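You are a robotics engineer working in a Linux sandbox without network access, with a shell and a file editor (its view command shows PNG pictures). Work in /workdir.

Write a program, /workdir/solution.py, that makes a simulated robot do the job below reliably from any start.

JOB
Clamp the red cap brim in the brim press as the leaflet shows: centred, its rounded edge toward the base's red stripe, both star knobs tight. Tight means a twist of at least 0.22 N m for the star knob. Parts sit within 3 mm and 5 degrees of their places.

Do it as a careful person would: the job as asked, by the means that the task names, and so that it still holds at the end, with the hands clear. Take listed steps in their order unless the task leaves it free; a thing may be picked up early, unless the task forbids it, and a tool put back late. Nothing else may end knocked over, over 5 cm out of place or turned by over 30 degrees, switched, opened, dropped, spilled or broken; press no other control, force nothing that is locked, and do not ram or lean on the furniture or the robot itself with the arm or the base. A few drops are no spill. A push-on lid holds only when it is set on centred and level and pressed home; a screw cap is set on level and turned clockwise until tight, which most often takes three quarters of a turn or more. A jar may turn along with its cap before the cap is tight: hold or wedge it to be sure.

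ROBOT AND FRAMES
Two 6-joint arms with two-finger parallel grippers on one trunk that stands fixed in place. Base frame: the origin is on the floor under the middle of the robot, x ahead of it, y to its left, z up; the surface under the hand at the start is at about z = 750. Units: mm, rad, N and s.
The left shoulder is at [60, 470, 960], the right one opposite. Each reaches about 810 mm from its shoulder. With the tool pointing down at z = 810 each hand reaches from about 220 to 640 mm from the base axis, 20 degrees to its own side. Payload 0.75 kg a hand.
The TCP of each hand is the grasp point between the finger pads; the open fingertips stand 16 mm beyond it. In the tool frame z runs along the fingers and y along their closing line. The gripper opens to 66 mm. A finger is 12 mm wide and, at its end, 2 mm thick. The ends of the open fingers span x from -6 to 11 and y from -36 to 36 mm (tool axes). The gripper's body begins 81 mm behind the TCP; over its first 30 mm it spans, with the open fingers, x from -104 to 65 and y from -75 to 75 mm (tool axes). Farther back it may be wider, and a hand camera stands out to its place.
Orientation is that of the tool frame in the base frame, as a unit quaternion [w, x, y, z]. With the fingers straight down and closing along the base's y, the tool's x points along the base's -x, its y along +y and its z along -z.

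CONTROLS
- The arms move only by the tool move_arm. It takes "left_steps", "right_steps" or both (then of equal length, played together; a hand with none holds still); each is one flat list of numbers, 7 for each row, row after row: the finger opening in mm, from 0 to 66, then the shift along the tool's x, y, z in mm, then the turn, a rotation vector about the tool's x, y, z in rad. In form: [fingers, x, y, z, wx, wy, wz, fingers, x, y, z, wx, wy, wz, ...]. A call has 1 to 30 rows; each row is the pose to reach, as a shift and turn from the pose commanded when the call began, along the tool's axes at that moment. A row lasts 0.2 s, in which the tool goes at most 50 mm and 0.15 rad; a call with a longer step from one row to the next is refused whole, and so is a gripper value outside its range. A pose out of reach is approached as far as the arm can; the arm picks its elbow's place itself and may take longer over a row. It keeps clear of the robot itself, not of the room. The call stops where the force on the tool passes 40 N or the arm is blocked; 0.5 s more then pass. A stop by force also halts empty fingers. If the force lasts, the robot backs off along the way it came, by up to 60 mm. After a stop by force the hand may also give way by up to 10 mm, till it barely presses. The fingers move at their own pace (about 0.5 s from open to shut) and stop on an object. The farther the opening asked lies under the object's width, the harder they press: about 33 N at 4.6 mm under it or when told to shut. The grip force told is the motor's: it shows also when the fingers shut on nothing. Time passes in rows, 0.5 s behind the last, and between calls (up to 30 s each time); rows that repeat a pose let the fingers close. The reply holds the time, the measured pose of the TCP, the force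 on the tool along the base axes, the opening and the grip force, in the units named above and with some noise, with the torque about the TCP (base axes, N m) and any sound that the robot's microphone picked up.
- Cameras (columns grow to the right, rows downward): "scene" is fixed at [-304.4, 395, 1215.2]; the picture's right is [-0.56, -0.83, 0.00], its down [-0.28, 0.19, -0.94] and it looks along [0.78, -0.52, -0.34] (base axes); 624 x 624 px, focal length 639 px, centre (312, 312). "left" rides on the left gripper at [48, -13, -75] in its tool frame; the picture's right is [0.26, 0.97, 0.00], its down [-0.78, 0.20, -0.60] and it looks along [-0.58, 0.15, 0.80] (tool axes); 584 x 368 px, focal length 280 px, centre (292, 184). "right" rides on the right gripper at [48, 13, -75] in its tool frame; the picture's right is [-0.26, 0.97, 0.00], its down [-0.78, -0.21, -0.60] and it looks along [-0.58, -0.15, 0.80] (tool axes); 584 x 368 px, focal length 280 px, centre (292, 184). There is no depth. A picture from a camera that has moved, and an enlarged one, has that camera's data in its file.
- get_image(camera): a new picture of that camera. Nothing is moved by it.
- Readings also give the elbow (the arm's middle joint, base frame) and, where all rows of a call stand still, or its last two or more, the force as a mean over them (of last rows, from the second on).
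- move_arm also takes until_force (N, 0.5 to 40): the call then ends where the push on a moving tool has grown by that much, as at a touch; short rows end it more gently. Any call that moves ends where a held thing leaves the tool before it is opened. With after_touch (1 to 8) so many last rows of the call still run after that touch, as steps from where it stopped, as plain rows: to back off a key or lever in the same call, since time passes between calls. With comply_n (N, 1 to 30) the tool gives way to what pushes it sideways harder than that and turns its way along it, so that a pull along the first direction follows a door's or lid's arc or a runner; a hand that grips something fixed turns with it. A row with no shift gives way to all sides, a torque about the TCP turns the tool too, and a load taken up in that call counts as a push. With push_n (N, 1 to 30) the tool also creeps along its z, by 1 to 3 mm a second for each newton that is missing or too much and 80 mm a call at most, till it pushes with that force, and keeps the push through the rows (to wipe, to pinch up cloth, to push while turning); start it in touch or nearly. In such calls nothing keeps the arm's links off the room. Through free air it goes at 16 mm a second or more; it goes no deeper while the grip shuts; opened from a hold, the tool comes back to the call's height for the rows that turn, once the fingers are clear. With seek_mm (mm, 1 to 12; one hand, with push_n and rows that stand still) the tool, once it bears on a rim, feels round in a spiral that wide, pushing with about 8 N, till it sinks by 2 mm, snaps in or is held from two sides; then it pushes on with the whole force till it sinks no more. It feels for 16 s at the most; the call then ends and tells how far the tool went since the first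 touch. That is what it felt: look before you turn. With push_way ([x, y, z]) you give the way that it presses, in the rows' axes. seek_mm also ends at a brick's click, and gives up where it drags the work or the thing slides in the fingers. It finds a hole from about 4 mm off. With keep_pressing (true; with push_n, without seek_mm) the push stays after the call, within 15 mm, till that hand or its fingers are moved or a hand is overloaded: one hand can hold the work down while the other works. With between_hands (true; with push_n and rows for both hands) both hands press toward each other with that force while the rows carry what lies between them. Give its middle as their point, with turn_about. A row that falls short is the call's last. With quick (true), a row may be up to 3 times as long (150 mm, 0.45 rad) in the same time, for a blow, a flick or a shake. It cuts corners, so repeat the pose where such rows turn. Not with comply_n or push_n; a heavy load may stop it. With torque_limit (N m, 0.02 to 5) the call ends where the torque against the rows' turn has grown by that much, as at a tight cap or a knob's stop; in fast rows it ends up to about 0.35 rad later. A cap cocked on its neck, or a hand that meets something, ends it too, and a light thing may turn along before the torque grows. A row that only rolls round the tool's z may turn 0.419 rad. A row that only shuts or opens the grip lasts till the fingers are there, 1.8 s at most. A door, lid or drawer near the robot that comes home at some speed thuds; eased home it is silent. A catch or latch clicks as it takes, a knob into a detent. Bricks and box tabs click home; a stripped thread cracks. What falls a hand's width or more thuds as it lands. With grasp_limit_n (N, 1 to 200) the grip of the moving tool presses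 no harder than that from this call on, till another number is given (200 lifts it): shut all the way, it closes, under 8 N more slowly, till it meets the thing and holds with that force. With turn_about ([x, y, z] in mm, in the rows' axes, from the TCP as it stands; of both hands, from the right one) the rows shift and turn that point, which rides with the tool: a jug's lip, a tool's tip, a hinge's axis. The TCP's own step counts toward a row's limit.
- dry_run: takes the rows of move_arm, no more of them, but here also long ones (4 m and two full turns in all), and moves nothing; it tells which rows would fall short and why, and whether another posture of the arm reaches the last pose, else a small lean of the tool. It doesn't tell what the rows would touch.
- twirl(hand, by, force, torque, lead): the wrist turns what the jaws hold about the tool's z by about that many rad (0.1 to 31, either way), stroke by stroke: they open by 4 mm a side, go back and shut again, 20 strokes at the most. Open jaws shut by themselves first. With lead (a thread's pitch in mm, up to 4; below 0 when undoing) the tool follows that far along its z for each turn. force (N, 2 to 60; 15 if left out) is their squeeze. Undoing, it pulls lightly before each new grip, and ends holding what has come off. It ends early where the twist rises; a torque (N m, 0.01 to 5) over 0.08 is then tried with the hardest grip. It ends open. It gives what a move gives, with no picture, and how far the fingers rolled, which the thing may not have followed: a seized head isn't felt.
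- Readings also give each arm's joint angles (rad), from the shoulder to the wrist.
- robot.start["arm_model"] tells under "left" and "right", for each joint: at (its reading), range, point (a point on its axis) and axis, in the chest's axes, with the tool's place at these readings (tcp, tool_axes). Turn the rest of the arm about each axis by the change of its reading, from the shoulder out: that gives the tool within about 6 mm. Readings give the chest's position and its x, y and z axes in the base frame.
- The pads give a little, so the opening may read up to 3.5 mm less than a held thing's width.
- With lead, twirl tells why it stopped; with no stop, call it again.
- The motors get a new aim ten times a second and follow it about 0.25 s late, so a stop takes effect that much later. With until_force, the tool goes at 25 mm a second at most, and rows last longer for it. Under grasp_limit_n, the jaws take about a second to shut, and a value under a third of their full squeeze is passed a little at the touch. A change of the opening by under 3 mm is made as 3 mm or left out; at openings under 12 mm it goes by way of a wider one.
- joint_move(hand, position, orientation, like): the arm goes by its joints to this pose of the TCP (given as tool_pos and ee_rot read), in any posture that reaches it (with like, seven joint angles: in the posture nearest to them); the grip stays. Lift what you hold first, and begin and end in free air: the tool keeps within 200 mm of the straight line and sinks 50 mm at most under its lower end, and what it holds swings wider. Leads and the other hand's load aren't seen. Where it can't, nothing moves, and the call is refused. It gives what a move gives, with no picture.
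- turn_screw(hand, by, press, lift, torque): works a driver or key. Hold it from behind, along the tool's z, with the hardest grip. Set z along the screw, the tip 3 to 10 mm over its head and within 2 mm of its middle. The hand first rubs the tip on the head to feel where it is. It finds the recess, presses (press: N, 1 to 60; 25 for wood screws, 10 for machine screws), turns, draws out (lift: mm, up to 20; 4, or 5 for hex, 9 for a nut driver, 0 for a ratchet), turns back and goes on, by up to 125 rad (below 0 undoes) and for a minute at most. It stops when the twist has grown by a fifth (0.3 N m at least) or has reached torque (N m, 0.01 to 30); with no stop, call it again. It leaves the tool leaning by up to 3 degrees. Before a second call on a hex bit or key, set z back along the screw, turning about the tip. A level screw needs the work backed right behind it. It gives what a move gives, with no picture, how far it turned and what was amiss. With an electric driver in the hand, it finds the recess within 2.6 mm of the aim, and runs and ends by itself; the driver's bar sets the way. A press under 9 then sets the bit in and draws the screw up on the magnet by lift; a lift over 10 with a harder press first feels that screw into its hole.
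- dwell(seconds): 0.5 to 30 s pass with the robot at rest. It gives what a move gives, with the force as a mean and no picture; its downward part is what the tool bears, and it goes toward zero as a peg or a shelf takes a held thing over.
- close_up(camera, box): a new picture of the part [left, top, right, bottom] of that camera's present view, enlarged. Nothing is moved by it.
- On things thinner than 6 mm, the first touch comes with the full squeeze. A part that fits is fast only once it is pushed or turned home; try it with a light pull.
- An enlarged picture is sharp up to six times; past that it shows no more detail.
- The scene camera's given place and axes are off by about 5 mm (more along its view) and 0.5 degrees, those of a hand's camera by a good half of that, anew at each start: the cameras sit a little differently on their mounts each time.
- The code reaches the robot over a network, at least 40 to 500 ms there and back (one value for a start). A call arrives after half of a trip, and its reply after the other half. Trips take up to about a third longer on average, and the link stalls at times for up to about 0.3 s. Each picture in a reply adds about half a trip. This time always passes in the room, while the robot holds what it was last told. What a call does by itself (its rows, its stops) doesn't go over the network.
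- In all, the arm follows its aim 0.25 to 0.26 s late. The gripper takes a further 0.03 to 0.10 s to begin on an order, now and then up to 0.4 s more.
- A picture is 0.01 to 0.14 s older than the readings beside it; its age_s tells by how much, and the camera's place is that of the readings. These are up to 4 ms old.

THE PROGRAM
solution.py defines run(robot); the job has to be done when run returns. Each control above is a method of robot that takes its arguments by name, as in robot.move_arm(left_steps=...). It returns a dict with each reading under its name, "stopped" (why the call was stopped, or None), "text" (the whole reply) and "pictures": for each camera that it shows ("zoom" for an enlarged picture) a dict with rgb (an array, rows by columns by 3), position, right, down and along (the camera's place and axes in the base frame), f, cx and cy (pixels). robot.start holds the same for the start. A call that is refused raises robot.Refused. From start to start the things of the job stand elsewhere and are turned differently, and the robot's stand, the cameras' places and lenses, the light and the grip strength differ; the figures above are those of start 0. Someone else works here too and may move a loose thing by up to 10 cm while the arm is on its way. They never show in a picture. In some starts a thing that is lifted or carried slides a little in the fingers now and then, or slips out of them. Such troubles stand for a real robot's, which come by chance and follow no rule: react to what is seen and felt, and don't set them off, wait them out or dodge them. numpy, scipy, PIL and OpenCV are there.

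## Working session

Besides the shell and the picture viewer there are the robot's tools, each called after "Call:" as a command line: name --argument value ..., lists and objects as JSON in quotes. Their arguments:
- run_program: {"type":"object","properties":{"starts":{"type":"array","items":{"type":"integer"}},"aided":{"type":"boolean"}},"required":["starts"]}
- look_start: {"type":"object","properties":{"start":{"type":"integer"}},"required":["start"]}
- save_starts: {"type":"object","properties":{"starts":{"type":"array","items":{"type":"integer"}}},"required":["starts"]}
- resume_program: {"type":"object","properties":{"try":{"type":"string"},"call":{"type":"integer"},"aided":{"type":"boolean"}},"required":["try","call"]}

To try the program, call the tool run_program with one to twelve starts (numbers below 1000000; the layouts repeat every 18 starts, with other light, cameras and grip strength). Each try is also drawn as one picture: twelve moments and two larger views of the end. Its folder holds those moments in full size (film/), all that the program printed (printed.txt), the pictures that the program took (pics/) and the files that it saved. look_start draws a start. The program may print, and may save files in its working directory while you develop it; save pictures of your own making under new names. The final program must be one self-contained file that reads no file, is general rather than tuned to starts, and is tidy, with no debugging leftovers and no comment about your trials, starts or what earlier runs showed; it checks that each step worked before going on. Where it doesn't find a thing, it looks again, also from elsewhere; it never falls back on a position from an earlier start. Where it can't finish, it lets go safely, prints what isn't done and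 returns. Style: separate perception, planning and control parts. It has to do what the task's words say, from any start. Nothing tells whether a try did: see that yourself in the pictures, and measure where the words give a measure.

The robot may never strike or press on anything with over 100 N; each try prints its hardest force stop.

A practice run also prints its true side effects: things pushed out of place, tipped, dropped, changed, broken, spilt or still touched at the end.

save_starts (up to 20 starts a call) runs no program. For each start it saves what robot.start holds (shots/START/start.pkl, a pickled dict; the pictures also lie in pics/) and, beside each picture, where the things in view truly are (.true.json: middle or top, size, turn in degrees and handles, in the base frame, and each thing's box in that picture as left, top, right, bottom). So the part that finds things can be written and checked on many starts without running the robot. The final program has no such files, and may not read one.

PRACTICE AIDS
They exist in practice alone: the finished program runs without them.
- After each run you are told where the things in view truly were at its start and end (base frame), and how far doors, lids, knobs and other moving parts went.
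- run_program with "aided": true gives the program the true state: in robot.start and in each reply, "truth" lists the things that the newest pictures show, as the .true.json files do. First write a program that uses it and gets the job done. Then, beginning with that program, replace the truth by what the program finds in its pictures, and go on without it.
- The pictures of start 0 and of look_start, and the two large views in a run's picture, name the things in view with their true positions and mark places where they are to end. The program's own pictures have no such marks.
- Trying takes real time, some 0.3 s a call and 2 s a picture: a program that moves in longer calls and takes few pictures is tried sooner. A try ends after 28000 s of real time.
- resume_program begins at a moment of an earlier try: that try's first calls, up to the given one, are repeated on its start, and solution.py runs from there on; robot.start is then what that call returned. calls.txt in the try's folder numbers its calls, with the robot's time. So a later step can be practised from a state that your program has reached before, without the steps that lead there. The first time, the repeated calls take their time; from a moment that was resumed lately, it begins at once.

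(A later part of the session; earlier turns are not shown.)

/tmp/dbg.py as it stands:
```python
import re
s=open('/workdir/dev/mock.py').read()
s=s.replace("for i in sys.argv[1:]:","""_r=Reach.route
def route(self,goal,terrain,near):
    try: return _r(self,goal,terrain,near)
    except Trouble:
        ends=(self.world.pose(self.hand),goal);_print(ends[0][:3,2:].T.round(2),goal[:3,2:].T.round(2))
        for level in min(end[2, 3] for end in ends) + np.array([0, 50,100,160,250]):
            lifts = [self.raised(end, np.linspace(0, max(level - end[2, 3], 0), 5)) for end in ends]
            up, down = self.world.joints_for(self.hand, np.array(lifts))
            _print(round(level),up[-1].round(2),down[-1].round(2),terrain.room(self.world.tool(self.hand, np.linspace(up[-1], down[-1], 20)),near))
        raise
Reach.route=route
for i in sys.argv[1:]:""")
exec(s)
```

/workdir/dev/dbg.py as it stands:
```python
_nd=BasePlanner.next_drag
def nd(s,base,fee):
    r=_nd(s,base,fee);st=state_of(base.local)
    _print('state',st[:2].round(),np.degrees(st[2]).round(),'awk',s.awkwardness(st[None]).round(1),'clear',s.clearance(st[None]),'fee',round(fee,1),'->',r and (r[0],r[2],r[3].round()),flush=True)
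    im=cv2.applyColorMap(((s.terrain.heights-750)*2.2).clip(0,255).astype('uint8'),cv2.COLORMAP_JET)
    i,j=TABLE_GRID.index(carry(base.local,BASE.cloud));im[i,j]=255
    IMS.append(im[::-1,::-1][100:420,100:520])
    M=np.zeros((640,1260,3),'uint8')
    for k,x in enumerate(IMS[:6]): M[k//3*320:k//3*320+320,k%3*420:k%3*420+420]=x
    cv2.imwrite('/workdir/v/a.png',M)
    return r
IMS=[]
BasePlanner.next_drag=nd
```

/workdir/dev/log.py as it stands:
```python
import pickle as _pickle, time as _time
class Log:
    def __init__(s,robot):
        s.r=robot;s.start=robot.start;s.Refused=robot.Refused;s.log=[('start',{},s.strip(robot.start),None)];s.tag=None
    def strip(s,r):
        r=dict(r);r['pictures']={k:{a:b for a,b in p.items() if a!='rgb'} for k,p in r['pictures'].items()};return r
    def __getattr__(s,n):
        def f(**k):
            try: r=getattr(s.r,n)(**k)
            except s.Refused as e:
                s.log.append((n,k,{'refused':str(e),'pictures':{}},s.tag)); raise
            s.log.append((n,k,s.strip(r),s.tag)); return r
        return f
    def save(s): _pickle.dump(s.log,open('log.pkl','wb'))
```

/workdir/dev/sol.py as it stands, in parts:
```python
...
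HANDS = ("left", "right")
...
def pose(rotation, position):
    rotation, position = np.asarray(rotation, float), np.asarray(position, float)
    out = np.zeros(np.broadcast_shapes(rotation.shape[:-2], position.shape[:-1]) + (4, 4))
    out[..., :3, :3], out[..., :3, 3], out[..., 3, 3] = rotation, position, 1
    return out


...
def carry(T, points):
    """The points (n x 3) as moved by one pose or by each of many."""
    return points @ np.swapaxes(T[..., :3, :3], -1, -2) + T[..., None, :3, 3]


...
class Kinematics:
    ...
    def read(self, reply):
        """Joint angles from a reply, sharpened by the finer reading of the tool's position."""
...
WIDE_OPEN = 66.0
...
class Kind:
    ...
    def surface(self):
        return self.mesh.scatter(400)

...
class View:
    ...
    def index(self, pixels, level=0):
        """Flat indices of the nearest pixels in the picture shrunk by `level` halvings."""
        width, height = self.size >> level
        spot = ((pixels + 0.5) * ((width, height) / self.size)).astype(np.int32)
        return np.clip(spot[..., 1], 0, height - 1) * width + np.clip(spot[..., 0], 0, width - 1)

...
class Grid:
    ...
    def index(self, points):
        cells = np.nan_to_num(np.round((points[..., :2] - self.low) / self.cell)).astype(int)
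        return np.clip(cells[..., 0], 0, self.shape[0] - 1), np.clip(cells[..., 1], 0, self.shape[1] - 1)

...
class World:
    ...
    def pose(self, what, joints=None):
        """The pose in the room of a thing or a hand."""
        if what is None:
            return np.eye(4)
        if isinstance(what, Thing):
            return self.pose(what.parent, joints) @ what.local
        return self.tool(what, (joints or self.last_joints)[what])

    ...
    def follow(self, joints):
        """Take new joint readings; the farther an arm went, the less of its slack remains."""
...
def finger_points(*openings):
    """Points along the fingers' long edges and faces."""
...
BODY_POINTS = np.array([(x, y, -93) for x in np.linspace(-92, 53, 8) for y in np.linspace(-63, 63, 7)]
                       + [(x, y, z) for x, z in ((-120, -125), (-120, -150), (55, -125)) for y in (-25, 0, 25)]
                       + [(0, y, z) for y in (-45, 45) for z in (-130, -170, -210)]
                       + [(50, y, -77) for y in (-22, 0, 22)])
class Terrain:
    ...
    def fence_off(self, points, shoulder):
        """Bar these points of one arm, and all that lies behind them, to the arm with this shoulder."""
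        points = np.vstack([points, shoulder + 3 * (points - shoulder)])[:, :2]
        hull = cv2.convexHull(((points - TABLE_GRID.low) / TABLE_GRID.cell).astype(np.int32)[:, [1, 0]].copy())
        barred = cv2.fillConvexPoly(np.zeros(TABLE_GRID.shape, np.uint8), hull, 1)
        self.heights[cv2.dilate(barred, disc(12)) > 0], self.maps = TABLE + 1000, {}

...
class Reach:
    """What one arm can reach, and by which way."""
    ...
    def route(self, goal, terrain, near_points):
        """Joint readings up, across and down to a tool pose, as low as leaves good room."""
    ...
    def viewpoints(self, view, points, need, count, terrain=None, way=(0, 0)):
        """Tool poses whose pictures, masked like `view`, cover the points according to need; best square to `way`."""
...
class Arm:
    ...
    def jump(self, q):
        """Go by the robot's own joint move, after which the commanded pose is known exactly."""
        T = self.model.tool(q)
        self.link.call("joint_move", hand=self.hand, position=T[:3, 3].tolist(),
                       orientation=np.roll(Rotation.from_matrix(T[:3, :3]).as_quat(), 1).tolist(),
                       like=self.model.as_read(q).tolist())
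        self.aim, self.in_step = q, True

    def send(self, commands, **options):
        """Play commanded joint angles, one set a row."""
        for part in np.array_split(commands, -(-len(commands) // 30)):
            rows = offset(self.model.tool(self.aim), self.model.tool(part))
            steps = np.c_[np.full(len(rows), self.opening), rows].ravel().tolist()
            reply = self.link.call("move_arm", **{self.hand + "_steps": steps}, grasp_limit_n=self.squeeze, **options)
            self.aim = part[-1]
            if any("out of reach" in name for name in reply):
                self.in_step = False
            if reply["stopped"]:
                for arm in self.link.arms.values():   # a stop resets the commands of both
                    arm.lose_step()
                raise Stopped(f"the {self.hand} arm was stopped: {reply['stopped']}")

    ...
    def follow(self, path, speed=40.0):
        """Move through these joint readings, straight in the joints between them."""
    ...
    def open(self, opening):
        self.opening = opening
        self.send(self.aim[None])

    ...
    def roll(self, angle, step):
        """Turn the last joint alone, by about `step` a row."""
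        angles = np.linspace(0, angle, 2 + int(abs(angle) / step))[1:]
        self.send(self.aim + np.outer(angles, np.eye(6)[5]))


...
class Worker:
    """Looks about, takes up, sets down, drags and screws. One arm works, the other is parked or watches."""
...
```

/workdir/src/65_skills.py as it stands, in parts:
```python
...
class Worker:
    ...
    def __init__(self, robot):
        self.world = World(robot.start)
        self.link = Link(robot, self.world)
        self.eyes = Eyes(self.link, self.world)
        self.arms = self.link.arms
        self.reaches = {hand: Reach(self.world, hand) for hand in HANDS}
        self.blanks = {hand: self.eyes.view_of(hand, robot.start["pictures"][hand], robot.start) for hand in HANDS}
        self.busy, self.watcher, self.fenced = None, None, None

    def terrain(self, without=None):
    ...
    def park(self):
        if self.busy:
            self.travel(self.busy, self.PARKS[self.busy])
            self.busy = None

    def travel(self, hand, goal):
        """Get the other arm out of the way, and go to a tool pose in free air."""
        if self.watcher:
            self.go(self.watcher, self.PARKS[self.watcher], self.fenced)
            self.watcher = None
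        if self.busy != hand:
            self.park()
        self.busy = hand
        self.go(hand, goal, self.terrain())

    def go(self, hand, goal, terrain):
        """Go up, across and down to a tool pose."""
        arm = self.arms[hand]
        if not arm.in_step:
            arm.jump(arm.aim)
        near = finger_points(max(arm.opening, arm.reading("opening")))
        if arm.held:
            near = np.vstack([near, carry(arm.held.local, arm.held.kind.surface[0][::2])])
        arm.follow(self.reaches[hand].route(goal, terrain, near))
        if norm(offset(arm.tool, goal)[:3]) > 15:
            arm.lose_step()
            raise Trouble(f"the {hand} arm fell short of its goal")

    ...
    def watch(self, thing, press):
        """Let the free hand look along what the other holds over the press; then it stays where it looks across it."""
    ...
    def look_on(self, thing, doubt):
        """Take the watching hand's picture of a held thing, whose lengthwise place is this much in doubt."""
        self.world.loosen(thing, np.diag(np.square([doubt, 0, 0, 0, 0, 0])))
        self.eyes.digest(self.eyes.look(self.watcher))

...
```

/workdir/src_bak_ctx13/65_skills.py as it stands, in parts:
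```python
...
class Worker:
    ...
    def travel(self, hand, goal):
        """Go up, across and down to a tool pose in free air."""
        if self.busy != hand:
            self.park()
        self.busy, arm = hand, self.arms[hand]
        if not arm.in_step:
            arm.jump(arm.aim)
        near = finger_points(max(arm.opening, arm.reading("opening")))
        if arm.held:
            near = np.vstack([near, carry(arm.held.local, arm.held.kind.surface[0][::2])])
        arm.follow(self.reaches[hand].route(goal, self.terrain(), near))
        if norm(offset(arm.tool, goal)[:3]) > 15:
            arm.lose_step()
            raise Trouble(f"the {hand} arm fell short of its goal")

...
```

```bash
cd /workdir; grep -n "def watch" -A18 solution.py | head -60; ls dev; cat dev/x_stop.py dev/x_295.py; cat build.py
```

```text
2234:    def watch(self, thing, press):
2235-        """Let the free hand look along what the other holds over the press; then it stays where it looks across it."""
2236-        holder, world = thing.parent, self.world
2237-        hand = next(hand for hand in HANDS if hand != holder)
2238-        self.watcher, self.fenced, self.arms[hand].opening = hand, self.terrain(), WIDE_OPEN
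2239-        taken = [carry(world.pose(holder), BODY_POINTS), self.reaches[holder].shoulder]
2240-        self.fenced.fence_off(np.vstack(taken), self.reaches[hand].shoulder)
2241-        points = np.vstack([carry(world.pose(part), part.kind.surface[0][::8]) for part in (thing, press)])
2242-        for way in world.pose(thing)[:2, 1::-1].T:
2243-            with suppress(Trouble):
2244-                tool, = self.reaches[hand].viewpoints(self.blanks[hand], points, np.ones(len(points)), 1, self.fenced, way)
2245-                self.go(hand, tool, self.fenced)
2246-                self.look_on(thing, 3)
2247-
2248-    def look_on(self, thing, doubt):
2249-        """Take the watching hand's picture of a held thing, whose lengthwise place is this much in doubt."""
2250-        self.world.loosen(thing, np.diag(np.square([doubt, 0, 0, 0, 0, 0])))
2251-        self.eyes.digest(self.eyes.look(self.watcher))
2252-
G.json
__pycache__
all.sh
all2.sh
an1.py
b1.py
b10.py
b11.py
b2.py
b2a.txt
b2b.txt
b3.py
b4.py
b5.py
b6.py
b7.py
b8.py
b9.py
ba.py
bias.py
bias2.py
br.py
br2.py
cal_0.pkl
cal_1.pkl
cal_10.pkl
cal_11.pkl
cal_12.pkl
cal_13.pkl
cal_14.pkl
cal_15.pkl
cal_16.pkl
cal_17.pkl
cal_2.pkl
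cal_3.pkl
cal_4.pkl
cal_5.pkl
cal_6.pkl
cal_7.pkl
cal_8.pkl
cal_9.pkl
cams.pkl
chk.py
cks
colours.pkl
dbg.py
div.py
dv.py
e1.py
e2.py
ed.py
edge.py
eng.py
f1.py
f2.py
f3.py
f4.py
f5.py
fnd.py
init.pkl
kin.py
km.py
known_0.npy
known_1.npy
known_10.npy
known_11.npy
known_12.npy
known_13.npy
known_14.npy
known_15.npy
known_16.npy
known_17.npy
known_2.npy
known_3.npy
known_4.npy
known_5.npy
known_6.npy
known_7.npy
known_8.npy
known_9.npy
log.py
m1.py
m2.py
m3.py
m4.py
m5.py
m6.py
mem.txt
mk2.py
mkck.py
mock.py
mon.sh
o0.txt
o1.txt
o2.txt
ob.py
old.py
probes.py
raw.py
rep.py
resume.txt
rp.py
s295b.pkl
shapes.py
sheet.py
slips.py
sol.py
st_0.pkl
st_1.pkl
st_10.pkl
st_11.pkl
st_12.pkl
st_13.pkl
st_14.pkl
st_15.pkl
st_16.pkl
st_17.pkl
st_2.pkl
st_3.pkl
st_4.pkl
st_5.pkl
st_6.pkl
st_7.pkl
st_8.pkl
st_9.pkl
state.pkl
t1.py
t2.py
t3.py
t4.py
t5.py
t6.py
t7.py
t_bar.py
t_crop.py
t_dump.py
t_e2.py
t_e3.py
t_e4.py
t_e5.py
t_e6.py
t_e7.py
t_e8.py
t_e9.py
t_edge.py
t_f1.py
t_f2.py
t_f3.py
t_f4.py
t_f5.py
t_hold.py
t_leaf.py
t_m.py
t_mc.py
t_mem.py
t_roll.py
t_s2.py
t_surv.py
t_up.py
t_w.py
tru.py
u1.py
u10.py
u11.py
u2.py
u3.py
u4.py
u5.py
u6.py
u7.py
u8.py
u9.py
unused.py
w1.py
w2.py
w3.py
w4.py
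wa.py
x_295.py
x_fine.py
x_ins.py
x_job.py
x_ramp.py
x_stop.py
x_survey.py
def _stop(s,seat): raise Trouble('stop')
Job.screw_on=_stop
_run0=run
def run(robot):
    if robot.start.get('clock',0)<1: return _run0(robot)
    now=robot.start
    robot=_R[0]=Log(robot);robot.start=_pickle.load(open('/workdir/shots/295/start.pkl','rb'))
    try:
        job=Job(robot);W=job.world
        errors,cov,things,job.eyes.known,job.eyes.edge,job.eyes.tables=_pickle.load(open('/workdir/dev/s295b.pkl','rb'))
        W.errors=errors
        for n,p,T in things: W.add(_KINDS[n],T,np.eye(6))
        for t,(n,p,T) in zip(W.things,things): t.parent=job.base if p else None
        W.cov=cov
        job.worker.link.reply=now;W.follow({h:a.read(now) for h,a in W.arms.items()})
        for a in job.worker.arms.values(): a.lose_step()
        job.worker.busy='right'
        for seat in job.seats: seat.parent=job.base;seat.thing=W.all(seat.kind)[job.seats_for(seat.kind).index(seat)]
        for seat in job.seats[:4]: seat.done=True
        job.worker.refind(job.base,[job.base.local])
        job.worker.refind(W.all(UPPER)[0],[W.all(UPPER)[0].local])
        Job.survey=Job.place_base=lambda s:None
        try: job.work()
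        except Trouble as e: print('Giving up:',e)
        job.leave();print('undone',[s.kind.name for s in job.seats if not s.done])
    except Exception:
        t=_tb.format_exc();tr(t);_print(t[-330:])
    finally:
        tr('END real %.0f'%(_time.time()-_T0));robot.save()
import glob,sys
def text(): return ''.join(open(f).read() for f in sorted(glob.glob('/workdir/src/[0-9]*.py'))).rstrip()+'\n'
if __name__=='__main__':
    t=text();open('/workdir/dev/sol.py','w').write(t)
    if len(sys.argv)>1:
        tail='' if sys.argv[1]=='final' else '\n\n'+''.join(open('/workdir/dev/'+a+'.py').read() for a in sys.argv[1:])
        open('/workdir/solution.py','w').write(t+tail)
```

```bash
cd /workdir; cat dev/mock.py; cat dev/all.sh; cat dev/x_job.py | head -80
```

```text
"""whole job on an ideal arm, perception stubbed: python mock.py layouts.."""
import sys,os,pickle,time,glob,numpy as np,cv2
sys.path.insert(0,'/workdir');import build
os.makedirs('/tmp/mock%d'%os.getpid(),exist_ok=True);os.chdir('/tmp/mock%d'%os.getpid())
__name__='run_path'
exec(compile(build.text()+open('/workdir/dev/log.py').read()+open('/workdir/dev/x_job.py').read(),'sol','exec'))
class Mock:
    class Refused(Exception): pass
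    def __init__(s,start):
        s.start=start;s.K={h:Kinematics(start,h) for h in HANDS};s.aim={h:s.K[h].read(start) for h in HANDS};s.q=dict(s.aim);s.op={h:66 for h in HANDS};s.t=0;s.strokes=0
    def reply(s,**k):
        r=dict(clock=s.t,stopped=None,text='',pictures={},**k)
        for h in HANDS: r.update({h+'_joint angles':s.K[h].as_read(s.q[h]),h+'_tool_pos':s.K[h].tool(s.q[h])[:3,3],h+'_opening':s.op[h],h+'_ft_force':[0,0,0],h+'_wrist_torque':[0,0,.6]})
        return r
    def joint_move(s,hand,position,orientation,like):
        s.aim[hand]=s.q[hand]=s.K[hand].solve(pose(Rotation.from_quat(np.roll(orientation,-1)).as_matrix(),position));return s.reply()
    def move_arm(s,**k):
        for h in HANDS:
            if h+'_steps' in k:
                R=np.reshape(k[h+'_steps'],(-1,7));T=nudge(R[:,1:]);d=offset(np.concatenate([np.eye(4)[None],T[:-1]]),T)
                assert np.isfinite(R).all()
                if len(R)>30 or norm(d[:,:3]).max()>50 or (norm(d[:,3:])>np.where(norm(d[:,:5])<1e-3,.419,.15)).any(): raise s.Refused('step %.0f %.2f'%(norm(d[:,:3]).max(),norm(d[:,3:]).max()))
                Q=s.K[h].solve(s.K[h].tool(s.aim[h])@T);Q=np.vstack([s.aim[h],Q]);s.aim[h]=Q[-1];s.strokes+='torque_limit' in k;arm=s.job.worker.arms[h];s.t+=.2*len(R)+.7
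                if _goal[0] is not None: s.q[h]=_goal[0]
                else: s.q[h]=s.q[h]+(Q[-1]-Q[0])*np.eye(6)[5]
                if R[-1,0]>0: s.op[h]=R[-1,0]
                elif not arm.held and s.op[h]>9:
                    t=min([t for t in s.job.world.things if t.kind.grip],key=lambda t:norm(t.kind.middle_at(s.job.world.pose(t))-arm.tool[:3,3]))
                    s.op[h]=t.kind.grip.width-1.5 if norm(t.kind.middle_at(s.job.world.pose(t))-arm.tool[:3,3])<32 else 6
        return dict(s.reply(),stopped='tight' if 'torque_limit' in k and s.strokes%4==0 and not arm.held else None)
    def twirl(s,**k): return dict(s.reply(),stopped='tight',text='twist rose')
    def dwell(s,**k): return s.reply()
_goal=[None]
def _w(n):
    f=getattr(Arm,n)
    def g(s,path,*a,**k):
        _goal[0]=path[-1]
        try: f(s,path,*a,**k)
        finally: _goal[0]=None
    setattr(Arm,n,g)
_w('follow');_w('float_through');_w('carry_on')
_pt=Arm.pull_to
def _pull(s,q,*a,**k):
    _goal[0]=q
    try: _pt(s,q,*a,**k)
    finally: _goal[0]=None
Arm.pull_to=_pull
BasePlanner.LEAD=25.
_haul=Worker.haul
def _h(s,hand,step):
    s.slide(hand,shift(*step)@s.arms[hand].tool)
Worker.haul=_h
def _tighten(s,seat):
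    s.stand_on_stud(seat.thing,seat,0);c=min(s.knob_hold(h,seat.thing)[0] for h in HANDS);msg.append('T%.1f'%c);return True
Worker.tighten=_tighten
Worker.refind=lambda s,*a:None
_st=Worker.start_thread
Worker.start_thread=lambda s,*a:_st(s,*a) or True
def print(*a,**k):
    if str(a[0]).startswith('Trouble') and '!'+a[0][9:50] not in msg: msg.append('!'+a[0][9:50])
SURVEYS=[f'009_start{i}' for i in range(18,27)]+[f'010_start{i}' for i in range(27,36)]
_pics=[0]
def _count(s,c): _pics[0]+=1
Eyes.look=_count;Eyes.digest=lambda s,v,*a,**k:{t:Fit(np.eye(4),points=50,match=1.) for t in s.world.things};Eyes.measure=lambda s,v,t,*a:Fit(np.eye(4),match=1.)
if os.environ.get('DBG'): exec(open('/workdir/dev/dbg.py').read())
for i in sys.argv[1:]:
    run=glob.glob('/workdir/runs/'+(i if '_' in i else SURVEYS[int(i)]))[0]
    start=pickle.load(open(run+'/log.pkl','rb'))[0][2]
    for c,p in start['pictures'].items(): p['rgb']=np.zeros((368,584,3),'uint8')
    M=Mock(start);robot=_R[0]=Log(M);job=M.job=Job(robot);W=job.world;t0=time.time();_pics[0]=0
    if '_' in i:
        old=_U(open(sorted(glob.glob(run+'/ck_*place_base*'),key=lambda f:int(f.split('ck_')[1].split('_')[0]))[0],'rb')).load()
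        W.errors,things,job.eyes.edge,job.eyes.known=old.world.errors,[(t.kind.name,t.local) for t in old.world.things],old.eyes.edge,old.eyes.known
        i+=' L%d'%(int(i.split('start')[1])%18)
    else:
        W.errors,things,job.eyes.edge=pickle.load(open(f'/workdir/dev/cal_{i}.pkl','rb'))
        job.eyes.known=np.unpackbits(np.load(f'/workdir/dev/known_{i}.npy'))[:np.prod(TABLE_GRID.shape)].reshape(TABLE_GRID.shape)>0
    for n,T in things: W.add(_KINDS[n],T,np.eye(6)*1e-4)
    if len(things)<13: _print(i,'incomplete');continue
    job.worker.begin();Job.survey=lambda s:None
    for seat in job.seats: seat.parent=job.base;seat.thing=W.all(seat.kind)[job.seats_for(seat.kind).index(seat)]
    msg=[];f0=Worker.let_go;d0=Worker.drag
    def lg(s,t,seat):
        msg.append(t.kind.name.split()[-1 if t.kind is KNOB else 0][:3]+t.parent[0].upper()+'%d'%np.degrees(np.arccos(-s.arms[t.parent].tool[2,2]))+('' if seat.parent else '*'));W.put(t,t.parent,inv(s.arms[t.parent].tool)@shift(z=7*(t.kind is KNOB and bool(seat.parent)))@W.pose(seat.parent)@seat.local,np.eye(6));f0(s,t,seat)
    def dg(s,b,h,*a): d0(s,b,h,*a);st=state_of(W.pose(b));msg.append('D'+h[0]+('(%.0f,%.0f,%.0f)'%(st[0],st[1],np.degrees(st[2])) if os.environ.get('DBG') else ''))
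    Worker.let_go,Worker.drag=lg,dg
    try: job.work();job.leave()
    except Exception as e: msg.append('!! '+(repr(e)+' '+' '.join(f.name for f in _tb.extract_tb(e.__traceback__)[2:]) if isinstance(e,Trouble) else _tb.format_exc()[-300:].replace("\n"," ")))
    Worker.let_go,Worker.drag=f0,d0
    _print(i,*msg,'| %d calls %d pics %.0fs cpu %.0fs'%(len(robot.log),_pics[0],M.t,time.time()-t0),flush=True)
_U(open(glob.glob('ck_*')[0],'rb')).load()
os.system('cp trace.txt /tmp/trace.txt; rm -r /tmp/mock%d'%os.getpid())
#!/bin/bash
export OMP_NUM_THREADS=1; cd /workdir/dev; (python $1 0 1 2 3 4 5 6 7 8 > o1.txt 2>&1 &  python $1 9 10 11 12 13 14 15 16 17 > o2.txt 2>&1; wait); cat o1.txt o2.txt | grep -v "twist rose" | cut -c1-${2:-330} | head -40
import os as _os, traceback as _tb, sys as _sys
_KINDS={k.name:k for k in (BASE,BRIM_BOARD,CLAMP_BOARD,LEAFLET,LOWER,UPPER,BRIM,SLEEVE,WASHER,KNOB)}
_trace=open('trace.txt','w');_R=[None];_T0=_time.time()
def tr(*a): print('[%d %.0fs]'%(len(_R[0].log)-1+_R[0].base,_R[0].clock()),*a,file=_trace,flush=True)
def _clock(s): return next((e[2]['clock'] for e in s.log[::-1] if 'clock' in e[2]),0)
Log.clock=_clock;Log.base=0
_print=print
def print(*a,**k):
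    if 'file' in k: return _print(*a,**k)
    tr('PRINT',*a)
    if not str(a[0]).startswith('  '): _print(str(len(_R[0].log)-1+_R[0].base),*[str(x)[:150] for x in a])
class _P(_pickle.Pickler):
    def persistent_id(s,o):
        if isinstance(o,Kind): return o.name if o.name in _KINDS else 'finger'
        if isinstance(o,Log): return 'robot'
        if isinstance(o,type) and globals().get(o.__name__) is o and o.__module__==Job.__module__: return 'cls:'+o.__name__
        if isinstance(o,View) and not getattr(o,'blank',False): return 'view'
class _U(_pickle.Unpickler):
    def persistent_load(s,i): return _R[0] if i=='robot' else globals()[i[4:]] if i[:4]=='cls:' else _KINDS.get(i)
def _ck(job,name):
    for v in job.worker.blanks.values(): v.blank=True;v.maps={}
    _P(open('ck_%d_%s.pkl'%(len(_R[0].log)-1+_R[0].base,name),'wb')).dump(job)
def _overlay(eyes,v):
    im=np.clip(v.rgb*1.3,0,255).astype('uint8')
    for t in eyes.world.things:
        T=eyes.world.pose(t,v.joints)
        if not v.may_show(t.kind.mesh,inv(eyes.world.camera(v))@T) or t.kind is LEAFLET: continue
        o=Outline(t.kind,T,eyes.sight(v,t),500);ok=v.is_free(o.pixels)
        for (x,y),r in zip(o.pixels[ok]+.5,o.rim[ok]): im[int(y),int(x)]=(0,255,0) if r else (0,255,255)
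    return im
_dig,_mea,_look=Eyes.digest,Eyes.measure,Eyes.look;_fits=[]
def _measure(s,v,t,*a,**k):
    f=_mea(s,v,t,*a,**k)
    if f.points>=20: _fits.append('%s%d'%(t.kind.name.split()[0][:4] if t.kind not in(BRIM_BOARD,CLAMP_BOARD) else 'B',100*f.match))
    return f
def _lk(s,c):
    v=_look(s,c);v.n=len(_R[0].log)-1+_R[0].base;return v
def _digest(s,v,*a,**k):
    _fits.clear();out=_dig(s,v,*a,**k);tr('see',v.camera,v.n,*_fits)
    im=_overlay(s,v);cv2.putText(im,str(v.n),(4,16),0,.55,(255,255,0));cv2.imwrite('obs_%d.jpg'%v.n,im[...,::-1],[1,93]);return out
Eyes.digest,Eyes.measure,Eyes.look=_digest,_measure,_lk
_cand=Eyes.candidates
def _candidates(s,k,v,a,n,*b,**kw):
    C=_cand(s,k,v,a,n,*b,**kw);tr('cand',k.name,*['%d@%s'%(100*c[0],k.middle_at(c[1]).round().astype(int).tolist()) for c in C[:n+1]]);return C
Eyes.candidates=_candidates
_fol=Arm.follow
def _follow(s,path,*a,**k):
    _fol(s,path,*a,**k);g=s.world.tool(s.hand,path[-1]);t=s.tool
    tr('  at',s.hand,t[:3,3].round(1),'miss',(t-g)[:3,3].round(1),'tilt %.0f'%np.degrees(np.arccos(-t[2,2])),'F',s.reading('ft_force'),'op',s.reading('opening'))
Arm.follow=_follow
def _wrap(cls,n):
    f=getattr(cls,n)
    def g(s,*a,**k):
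        tr(n.upper(),*[x.kind.name if isinstance(x,(Thing,Seat)) else x if isinstance(x,(str,float,int)) else np.round(x).tolist() if np.size(x)<4 else '' for x in a if not isinstance(x,Kind)])
        if cls is Job and n in('fill','place_base','finish'): _ck(s,n+(a[0].kind.name.split()[0] if a else ''))
        return f(s,*a,**k)
    setattr(cls,n,g)
for _c,_n in((Job,'fill place_base check_brim inspect'),(Worker,'take set_down let_go drag tighten refind centre draw_clear roll_over'),(Arm,'')):
    for _m in _n.split():
        if hasattr(_c,_m): _wrap(_c,_m)
np.set_printoptions(suppress=True,linewidth=200)
def run(robot):
    robot=_R[0]=Log(robot)
    try:
        if 'scene' not in robot.start['pictures'] or robot.start.get('clock',0)>1:
            f=min(open('/workdir/dev/resume.txt').read().split(),key=lambda f:abs(_U(open(f,'rb')).load().worker.link.reply['clock']-robot.start['clock']));robot.base=int(f.split('ck_')[1].split('_')[0]);job=_U(open(f,'rb')).load();job.worker.link.reply=dict(job.worker.link.reply,**{k:v for k,v in robot.start.items() if k!='pictures'})
            Job.survey=lambda s:None;job.worker.link.arms=job.worker.arms
            job.world.follow({h:a.read(robot.start) for h,a in job.world.arms.items()})
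            for a in job.worker.arms.values():
                if not a.in_step: a.aim=a.q
            if 'place_base' not in f: Job.place_base=lambda s:None
        else: job=Job(robot)
        try: job.work()
        except Trouble as e: print('Giving up:',e)
        job.leave();print('undone',[s.kind.name for s in job.seats if not s.done])
    except Exception:
        t=_tb.format_exc();tr(t);_print(t[-130:])
    finally:
        tr('END real %.0f'%(_time.time()-_T0));robot.save()
_miss=Job.miss
```

```bash
cd /workdir; cat > dev/dbg2.py <<'E'
_vp=Reach.viewpoints;_go=Worker.go
def vp(s,*a,**k):
    try: r=_vp(s,*a,**k)
    except Trouble as e: msg.append('VPX');raise
    if len(a)>5: msg.append('vp(%d,%d,%d)'%tuple(r[0][:3,3]))
    return r
def go(s,h,g,t):
    try: _go(s,h,g,t)
    except Trouble as e:
        msg.append('GOX:'+str(e)[-18:]);raise
Reach.viewpoints=vp;Worker.go=go
E
sed -i "s#if os.environ.get('DBG'): exec(open('/workdir/dev/dbg.py').read())#if os.environ.get('DBG'): exec(open('/workdir/dev/dbg.py').read())\nif os.environ.get('DB2'): exec(open('/workdir/dev/dbg2.py').read())#" dev/mock.py; cd dev; time DB2=1 python mock.py 0 5 14 2>&1 | cut -c1-600
```

```text
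0 Dr vp(520,-230,920) vp(240,-230,920) GOX:finds no clear way lowL14 briL14 sleR0 sleR0 vp(240,52,1010) vp(450,172,920) GOX:finds no clear way uppR0 wasR0 wasR0 knoR0 T0.4 knoR0 T0.3 | 132 calls 83 pics 309s cpu 17s
5 Dl Dl vp(520,-232,920) vp(310,-232,920) GOX:finds no clear way lowL0 briL0 sleR0 sleR0 vp(240,172,920) vp(450,172,920) GOX:finds no clear way uppR0 wasR0 wasR0 knoR0 T0.2 knoR0 T0.4 | 137 calls 85 pics 299s cpu 13s
14 Dl Dl Dl vp(520,-227,920) vp(240,-167,920) GOX:finds no clear way lowL0 briL0 sleR15 sleR15 vp(240,289,920) vp(520,169,920) GOX:finds no clear way uppR0 wasR15 wasR0 knoR0* knoL0 T0.2 knoR52* knoR0 T0.3 | 164 calls 97 pics 371s cpu 21s
real	0m51.314s
user	1m14.424s
sys	0m1.065s
```

```bash
cd /workdir; cat > /tmp/e.py <<'E'
import sys
sys.path.insert(0,'/workdir/dev'); from ed import *
sub('65','''        self.busy, self.watcher, self.fenced = None, None, None
''','''        self.busy, self.watcher, self.way_back = None, None, None
''')
sub('65','''    def travel(self, hand, goal):
        """Get the other arm out of the way, and go to a tool pose in free air."""
        if self.watcher:
            self.go(self.watcher, self.PARKS[self.watcher], self.fenced)
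            self.watcher = None
        if self.busy != hand:
            self.park()
        self.busy = hand
        self.go(hand, goal, self.terrain())

    def go(self, hand, goal, terrain):
        """Go up, across and down to a tool pose."""
        arm = self.arms[hand]
        if not arm.in_step:
            arm.jump(arm.aim)
''','''    def dismiss(self):
        """Take the watching hand back the way it came."""
        if self.watcher:
            self.arms[self.watcher].get_in_step()
            self.arms[self.watcher].follow(self.way_back)
            self.watcher = None

    def travel(self, hand, goal):
        """Get the other arm out of the way, and go up, across and down to a tool pose in free air."""
        self.dismiss()
        if self.busy != hand:
            self.park()
        self.busy, arm = hand, self.arms[hand]
        arm.get_in_step()
''')
sub('65','''self.reaches[hand].route(goal, terrain, near))''','''self.reaches[hand].route(goal, self.terrain(), near))''')
s=open('/workdir/src/65_skills.py').read()
a=s.index('    def watch(self');b=s.index('    def look_on(')
s=s[:a]+'''    def watch(self, thing, press):
        """Let the free hand look along what the other holds over the press; then it stays where it looks across it."""
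        holder, world, terrain, paths = thing.parent, self.world, self.terrain(), []
        hand = next(hand for hand in HANDS if hand != holder)
        arm, reach = self.arms[hand], self.reaches[hand]
        taken = np.vstack([carry(world.pose(holder), BODY_POINTS), self.reaches[holder].shoulder])
        terrain.fence_off(taken, reach.shoulder)
        points = np.vstack([carry(world.pose(part), part.kind.surface[0][::8]) for part in (thing, press)])
        for way in world.pose(thing)[:2, 1::-1].T:
            with suppress(Trouble):
                tool, = reach.viewpoints(self.blanks[hand], points, np.ones(len(points)), 1, terrain, way)
                paths.append(np.vstack([arm.q, reach.route(tool, terrain, finger_points(WIDE_OPEN))]))
        for path in paths:
            self.dismiss()
            self.watcher, self.way_back, arm.opening = hand, path[-2::-1], WIDE_OPEN
            arm.get_in_step()
            arm.follow(path[1:])
            self.look_on(thing, 3)

'''+s[b:]
open('/workdir/src/65_skills.py','w').write(s)
sub('65','''            if not arm.in_step:
                arm.jump(arm.aim)
            arm.roll(world''','''            arm.get_in_step()
            arm.roll(world''')
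sub('60','''    def send(self, commands''','''    def get_in_step(self):
        if not self.in_step:
            self.jump(self.aim)

    def send(self, commands''')
E
python /tmp/e.py; grep -n "\.go(\|fenced" src/*.py dev/x_*.py dev/log.py; sed -n '80,140p' dev/x_job.py
cat > dev/dbg2.py <<'E'
_lo=Worker.look_on
def lo(s,t,d):
    if d==3: msg.append('W(%d,%d,%d)'%tuple(s.arms[s.watcher].tool[:3,3]))
    _lo(s,t,d)
Worker.look_on=lo
E
DB2=1 dev/all.sh mock.py 400
```

```text
_miss=Job.miss
def _m(s,t,seat):
    m=s.offset(t,seat);tr('PRINT','   miss',t.kind.name,m[:3].round(1),np.degrees(m[3:]).round(1));return _miss(s,t,seat)
Job.miss=_m
_stroke,_dt=Worker.stroke,Worker.draw_tight
def _st(s,h,seat,*a,**k):
    arm=s.arms[h];q=arm.q[5];out=_stroke(s,h,seat,*a,**k)
    tr('PRINT','   stroke',out,round(arm.q[5]-q,2),round(arm.twist,2),arm.tool[:3,3].round(1),arm.reading('ft_force'),arm.reading('opening'));return out
def _d(s,h,idle):
    arm=s.arms[h];q=arm.q[5];out=_dt(s,h,idle);tr('PRINT','   twist',out,round(arm.twist,2),round(idle,2),round(arm.q[5]-q,2));return out
Worker.stroke,Worker.draw_tight=_st,_d
_co=Arm.carry_on
def _carry(s,path,*a):
    _co(s,path,*a);g=s.world.tool(s.hand,path[-1]);t=s.tool
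    tr('  push',s.hand,t[:3,3].round(1),'miss',(t-g)[:3,3].round(1),'tilt %.0f'%np.degrees(np.arccos(-t[2,2])),'F',s.reading('ft_force'))
Arm.carry_on=_carry
_lu=Worker.line_up
def _line(s,t,seat):
    _lu(s,t,seat);tr('  lined',s.way_off(seat,t).round(1),'held',t.local[:3,3].round(1),t.local[:3,2].round(2))
Worker.line_up=_line
_lo=Worker.look_on
def _look_on(s,t,d):
    b=s.world.all(BASE)[0];r=lambda:(lambda m:'%s %s'%(m[:3].round(1),np.degrees(m[3:]).round(2)))(min(offset(s.world.pose(b),s.world.pose(t)@t.kind.twins),key=lambda m:norm(m[3:])))
    a=r();_lo(s,t,d);tr('  watch',a,'->',r())
Worker.look_on=_look_on
11 incomplete
```

```bash
cd /workdir; sed -i 's/_lo\b/_lo2/g' dev/dbg2.py; DB2=1 dev/all.sh mock.py 300
```

```text
0 Dr W(519,-230,920) W(239,-230,920) lowL14 briL14 sleR0 sleR0 W(239,52,1009) W(449,172,919) uppR0 wasR0 wasR0 knoR0 T0.4 knoR0 T0.3 | 136 calls 85 pics 323s cpu 15s
1 Dr Dr W(519,-287,919) W(309,-227,919) lowL7 briL15 sleR7 sleR52 W(240,108,920) W(520,168,920) uppR0 wasR0 wasR0 knoR0 T0.3 knoR0 T0.3 | 142 calls 87 pics 328s cpu 21s
2 Dl Dl W(239,-108,919) W(519,-108,919) lowL7 briL0 sleR29 sleR0 W(520,227,920) W(239,227,920) uppR0 wasR29 wasR0 knoR7* knoL0 T0.4 knoR0 T0.3 | 153 calls 92 pics 354s cpu 25s
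3 Dl Dl Dl W(239,-111,920) W(520,-51,920) lowL0 briL0 sleR7 sleL30 W(450,292,920) W(239,292,920) uppR30 wasR0 wasL15 knoR0 T0.3 knoR25* knoR22* knoL0 T0.1 | 173 calls 99 pics 411s cpu 31s
4 Dr Dl Dl W(239,-110,919) W(379,-170,919) lowL7 briL0 sleR14 sleL22 W(519,170,1010) W(309,290,920) uppR7 wasR0 wasL15 knoR0 T0.2 knoR15* knoL14* knoL0 T0.4 | 173 calls 99 pics 404s cpu 31s
5 Dl Dl W(519,-232,919) W(309,-232,919) lowL0 briL0 sleR0 sleR0 W(239,172,919) W(449,172,919) uppR0 wasR0 wasR0 knoR0 T0.2 knoR0 T0.4 | 141 calls 87 pics 319s cpu 15s
6 Dr W(519,-233,919) W(309,-233,919) lowL7 briL7 sleR0 sleR0 W(239,168,919) W(449,168,919) uppR0 wasR0 wasR7 knoR0 T0.2 knoR45* knoR0 T0.3 | 144 calls 90 pics 333s cpu 18s
7 Dr Dl Dl Dl W(449,-227,919) W(239,-107,919) lowL0 briL0 sleR7 sleR22 W(239,170,919) W(520,230,920) uppR15 wasR7 wasR22 knoR0 T0.3 knoL45* knoL17* knoL22* knoL0 T0.2 | 187 calls 106 pics 439s cpu 36s
8 Dr Dr Dr W(519,-231,919) W(309,-231,919) lowL14 briL15 sleR0 sleR45 W(239,172,919) W(449,172,919) uppR0 wasR0 wasR0 knoR0 T0.2 knoR45* knoR10* knoR22* knoR0 T0.3 | 176 calls 104 pics 407s cpu 26s
9 Dl W(519,-172,919) W(239,-172,919) lowL0 briL0 sleR0 sleR0 W(239,112,1010) W(450,172,920) uppR0 wasR0 wasR0 knoR0 T0.3 knoR0 T0.3 | 135 calls 85 pics 304s cpu 17s
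10 Dl Dl W(239,-51,919) W(519,-111,919) lowL0 briL0 sleR0 sleR52* sleL7 W(520,290,919) W(239,230,919) uppR22 wasR0 wasL29 knoR0 T0.3 knoR22* knoL0 T0.2 | 166 calls 97 pics 389s cpu 36s
11 incomplete
12 Dl Dl W(239,-110,920) W(450,-170,920) lowL0 briL0 sleR0 sleR30 W(520,168,1010) W(239,228,920) uppR7 wasR0 wasR22 knoR0 T0.2 knoR15* knoL0 T0.2 | 158 calls 92 pics 364s cpu 19s
13 Dl W(519,-172,920) W(239,-172,920) lowL0 briL0 sleR0 sleR0 W(239,113,920) W(449,173,920) uppR0 wasR0 wasR0 knoR0 T0.2 knoR0 T0.4 | 134 calls 85 pics 311s cpu 17s
14 Dl Dl Dl W(520,-227,920) W(239,-167,920) lowL0 briL0 sleR15 sleR15 W(239,289,919) W(519,169,920) uppR0 wasR15 wasR0 knoR0* knoL0 T0.2 knoR52* knoR0 T0.3 | 168 calls 99 pics 391s cpu 23s
15 Dl Dl W(449,-170,919) W(239,-170,919) lowL0 briL0 sleR29 sleR45 W(449,-170,919) W(239,-170,919) uppL14 wasR22 wasR0 knoR0* knoL0 T0.3 knoR0 T0.4 | 165 calls 94 pics 381s cpu 23s
16 Dl Dl W(449,-227,919) W(239,-167,919) lowL0 briL0 sleR0 sleR14 W(239,291,919) W(450,231,920) uppR0 wasR0 wasR14 knoR0 T0.2 knoR7* knoL0 T0.2 | 150 calls 92 pics 340s cpu 25s
17 W(239,-49,919) W(519,-49,919) lowL0 briL0 sleR0* sleL0 sleR0 W(519,229,919) W(239,289,919) uppR22 wasL29 wasR0 knoL0 T0.4 knoR0 T0.2 | 145 calls 88 pics 347s cpu 21s
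```

```bash
cd /workdir; python build.py log x_job x_stop x_295; python -c "import ast;ast.parse(open('solution.py').read())"; sed -n '245,255p' runs/037_start295/calls.txt; ls runs/037_start295
```

```text
245 553.3 s move_arm
246 554.6 s move_arm
247 556.0 s joint_move
248 558.1 s move_arm
249 558.4 s get_image
250 562.3 s move_arm
251 562.5 s get_image
252 566.3 s move_arm
253 566.5 s get_image
254 574.8 s joint_move
255 577.2 s move_arm
calls.txt
film
film.png
pics
printed.txt
solution.py
```

Call:
resume_program --try "037_start295" --call 249

```text
start 295: the program ran to its end; ended at 1136 s after 226 calls; force stops 0; side effects: none; picture: runs/040_start295/film.png
truly, at the start (base frame, mm): press base middle [560.0, 68.0, 796.0], turned -115.0 degrees; lower mould middle [385.0, 303.0, 783.0], turned 70.0 degrees; cap brim middle [542.0, 322.0, 788.0], turned -92.0 degrees; upper mould middle [463.0, -248.0, 780.0], turned 1.0 degrees; stop sleeve middle [480.0, -161.0, 785.0], turned -14.0 degrees; washer middle [442.0, -128.0, 769.0], turned -89.0 degrees; stop sleeve middle [566.0, -192.0, 785.0], turned -143.0 degrees; washer middle [442.0, -183.0, 769.0], turned -89.0 degrees; star knob middle [272.0, -118.0, 763.0], turned 46.0 degrees; star knob middle [327.0, -184.0, 771.0], turned 130.0 degrees; clamp board middle [463.0, -188.0, 761.0], turned -89.0 degrees; brim board middle [482.0, 325.0, 777.0], turned -92.0 degrees
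truly, at the end (base frame, mm): 
truly, parts that move: lint roller roll turns from 0 (shut) to 360 (open) degrees: 0 at the start, 0 to 0 on the way, 0 at the end
213 Trouble: no hand can turn the upper mould upright.
218 Trouble: no hand can turn the upper mould upright.
224 Trouble: no hand can turn the upper mould upright.
224 Giving up: the upper mould would not go to its place
226 undone ['upper mould', 'washer', 'washer', 'star knob', 'star knob']
```

```bash
cd /workdir; ls runs | tail -3; grep -v "see \|  at \|watch" runs/040_start295/trace.txt | cut -c1-170 | head -90
```

```text
039_start73
039_start81
040_start295
[0 558s] REFIND press base 
[7 570s] cand press base 49@[363, 48, 797] 39@[374, 24, 797]
[12 587s] cand press base 48@[363, 48, 797] 31@[352, 69, 797]
[19 607s] cand press base 47@[363, 48, 797] 42@[371, 33, 796]
[19 607s] REFIND upper mould 
[25 634s] cand upper mould 87@[446, -155, 785] 43@[335, -160, 764]
[25 634s] FILL upper mould
[25 634s] PRINT    miss upper mould [210.8 -12.1  16.3] [134.7  87.8  16.6]
[25 634s] ROLL_OVER upper mould right  64.1 
[38 667s] REFIND upper mould []
[44 682s] cand upper mould 94@[413, -216, 785] 45@[534, -218, 772]
[44 682s] PRINT    miss upper mould [264.2 -75.8  16.4] [-138.8  -84.4   14.7]
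[44 682s] PRINT    miss upper mould [264.2 -75.8  16.4] [-138.8  -84.4   14.7]
[44 682s] ROLL_OVER upper mould right  64.1 
[56 714s] REFIND upper mould []
[62 729s] cand upper mould 91@[414, -218, 786] 49@[287, -217, 787]
[62 729s] PRINT    miss upper mould [265.5 -74.6  16.6] [-136.8  -87.6   15.4]
[62 729s] PRINT    miss upper mould [265.5 -74.6  16.6] [-136.8  -87.6   15.4]
[62 729s] ROLL_OVER upper mould right  64.1 
[74 757s] REFIND upper mould []
[81 774s] cand upper mould 95@[412, -219, 785] 39@[283, -219, 783]
[81 774s] PRINT    miss upper mould [265.6 -77.   16.6] [-137.3  -88.3   14.8]
[81 774s] PRINT    miss upper mould [265.6 -77.   16.6] [-137.3  -88.3   14.8]
[81 774s] ROLL_OVER upper mould right  64.1 
[93 805s] REFIND upper mould []
[100 822s] cand upper mould 94@[416, -215, 785] 42@[315, -213, 764]
[100 822s] PRINT    miss upper mould [264.8 -72.1  16.5] [-136.2  -86.1   16.2]
[100 822s] PRINT    miss upper mould [264.8 -72.1  16.5] [-136.2  -86.1   16.2]
[100 822s] ROLL_OVER upper mould right  64.1 
[112 854s] REFIND upper mould []
[118 866s] cand upper mould 93@[416, -216, 785] 45@[534, -215, 772]
[118 866s] PRINT    miss upper mould [265.1 -72.1  16.7] [-136.4  -86.6   15.9]
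[118 866s] PRINT    miss upper mould [265.1 -72.1  16.7] [-136.4  -86.6   15.9]
[118 866s] ROLL_OVER upper mould right  64.1 
[130 898s] REFIND upper mould []
[136 911s] cand upper mould 44@[530, -214, 769] 41@[418, -215, 782]
[140 922s] cand upper mould 91@[415, -217, 784] 33@[289, -216, 777]
[140 922s] PRINT    miss upper mould [263.9 -73.5  16.6] [-137.3  -87.3   15.3]
[140 922s] PRINT    miss upper mould [263.9 -73.5  16.6] [-137.3  -87.3   15.3]
[140 922s] ROLL_OVER upper mould right  64.1 
[152 952s] REFIND upper mould []
[158 964s] cand upper mould 93@[413, -219, 785] 41@[534, -214, 769]
[158 964s] PRINT    miss upper mould [264.7 -75.8  16.7] [-137.4  -88.5   14.7]
[158 964s] PRINT    miss upper mould [264.7 -75.8  16.7] [-137.4  -88.5   14.7]
[158 964s] ROLL_OVER upper mould right  64.1 
[170 996s] REFIND upper mould []
[176 1010s] cand upper mould 89@[418, -220, 780] 45@[502, -225, 779]
[176 1010s] PRINT    miss upper mould [261.4 -69.6  12.9] [155.3  90.2  -0. ]
[176 1010s] PRINT    miss upper mould [261.4 -69.6  12.9] [155.3  90.2  -0. ]
[176 1010s] ROLL_OVER upper mould right  64.1 
[189 1043s] REFIND upper mould []
[195 1056s] cand upper mould 91@[418, -216, 780] 42@[501, -219, 774]
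[195 1056s] PRINT    miss upper mould [257.3 -67.7  12.8] [154.5  91.6  -0.4]
[195 1056s] PRINT    miss upper mould [257.3 -67.7  12.8] [154.5  91.6  -0.4]
[195 1056s] ROLL_OVER upper mould right  64.1 
[207 1088s] REFIND upper mould []
[213 1101s] cand upper mould 87@[452, -210, 779] 37@[317, -218, 773]
[213 1101s] PRINT    miss upper mould [267.9 -35.   12.6] [-150.4  -98.8    0.1]
[213 1101s] PRINT    miss upper mould [267.9 -35.   12.6] [-150.4  -98.8    0.1]
[213 1101s] PRINT Trouble: no hand can turn the upper mould upright.
[218 1117s] PRINT    miss upper mould [268.4 -35.3  12.3] [  98.8 -150.3    0. ]
[218 1117s] PRINT Trouble: no hand can turn the upper mould upright.
[224 1129s] PRINT    miss upper mould [268.4 -35.4  12.2] [  98.7 -150.3    0.1]
[224 1129s] PRINT Trouble: no hand can turn the upper mould upright.
[224 1129s] PRINT Giving up: the upper mould would not go to its place
[226 1136s] PRINT undone ['upper mould', 'washer', 'washer', 'star knob', 'star knob']
[226 1136s] END real 1953
```

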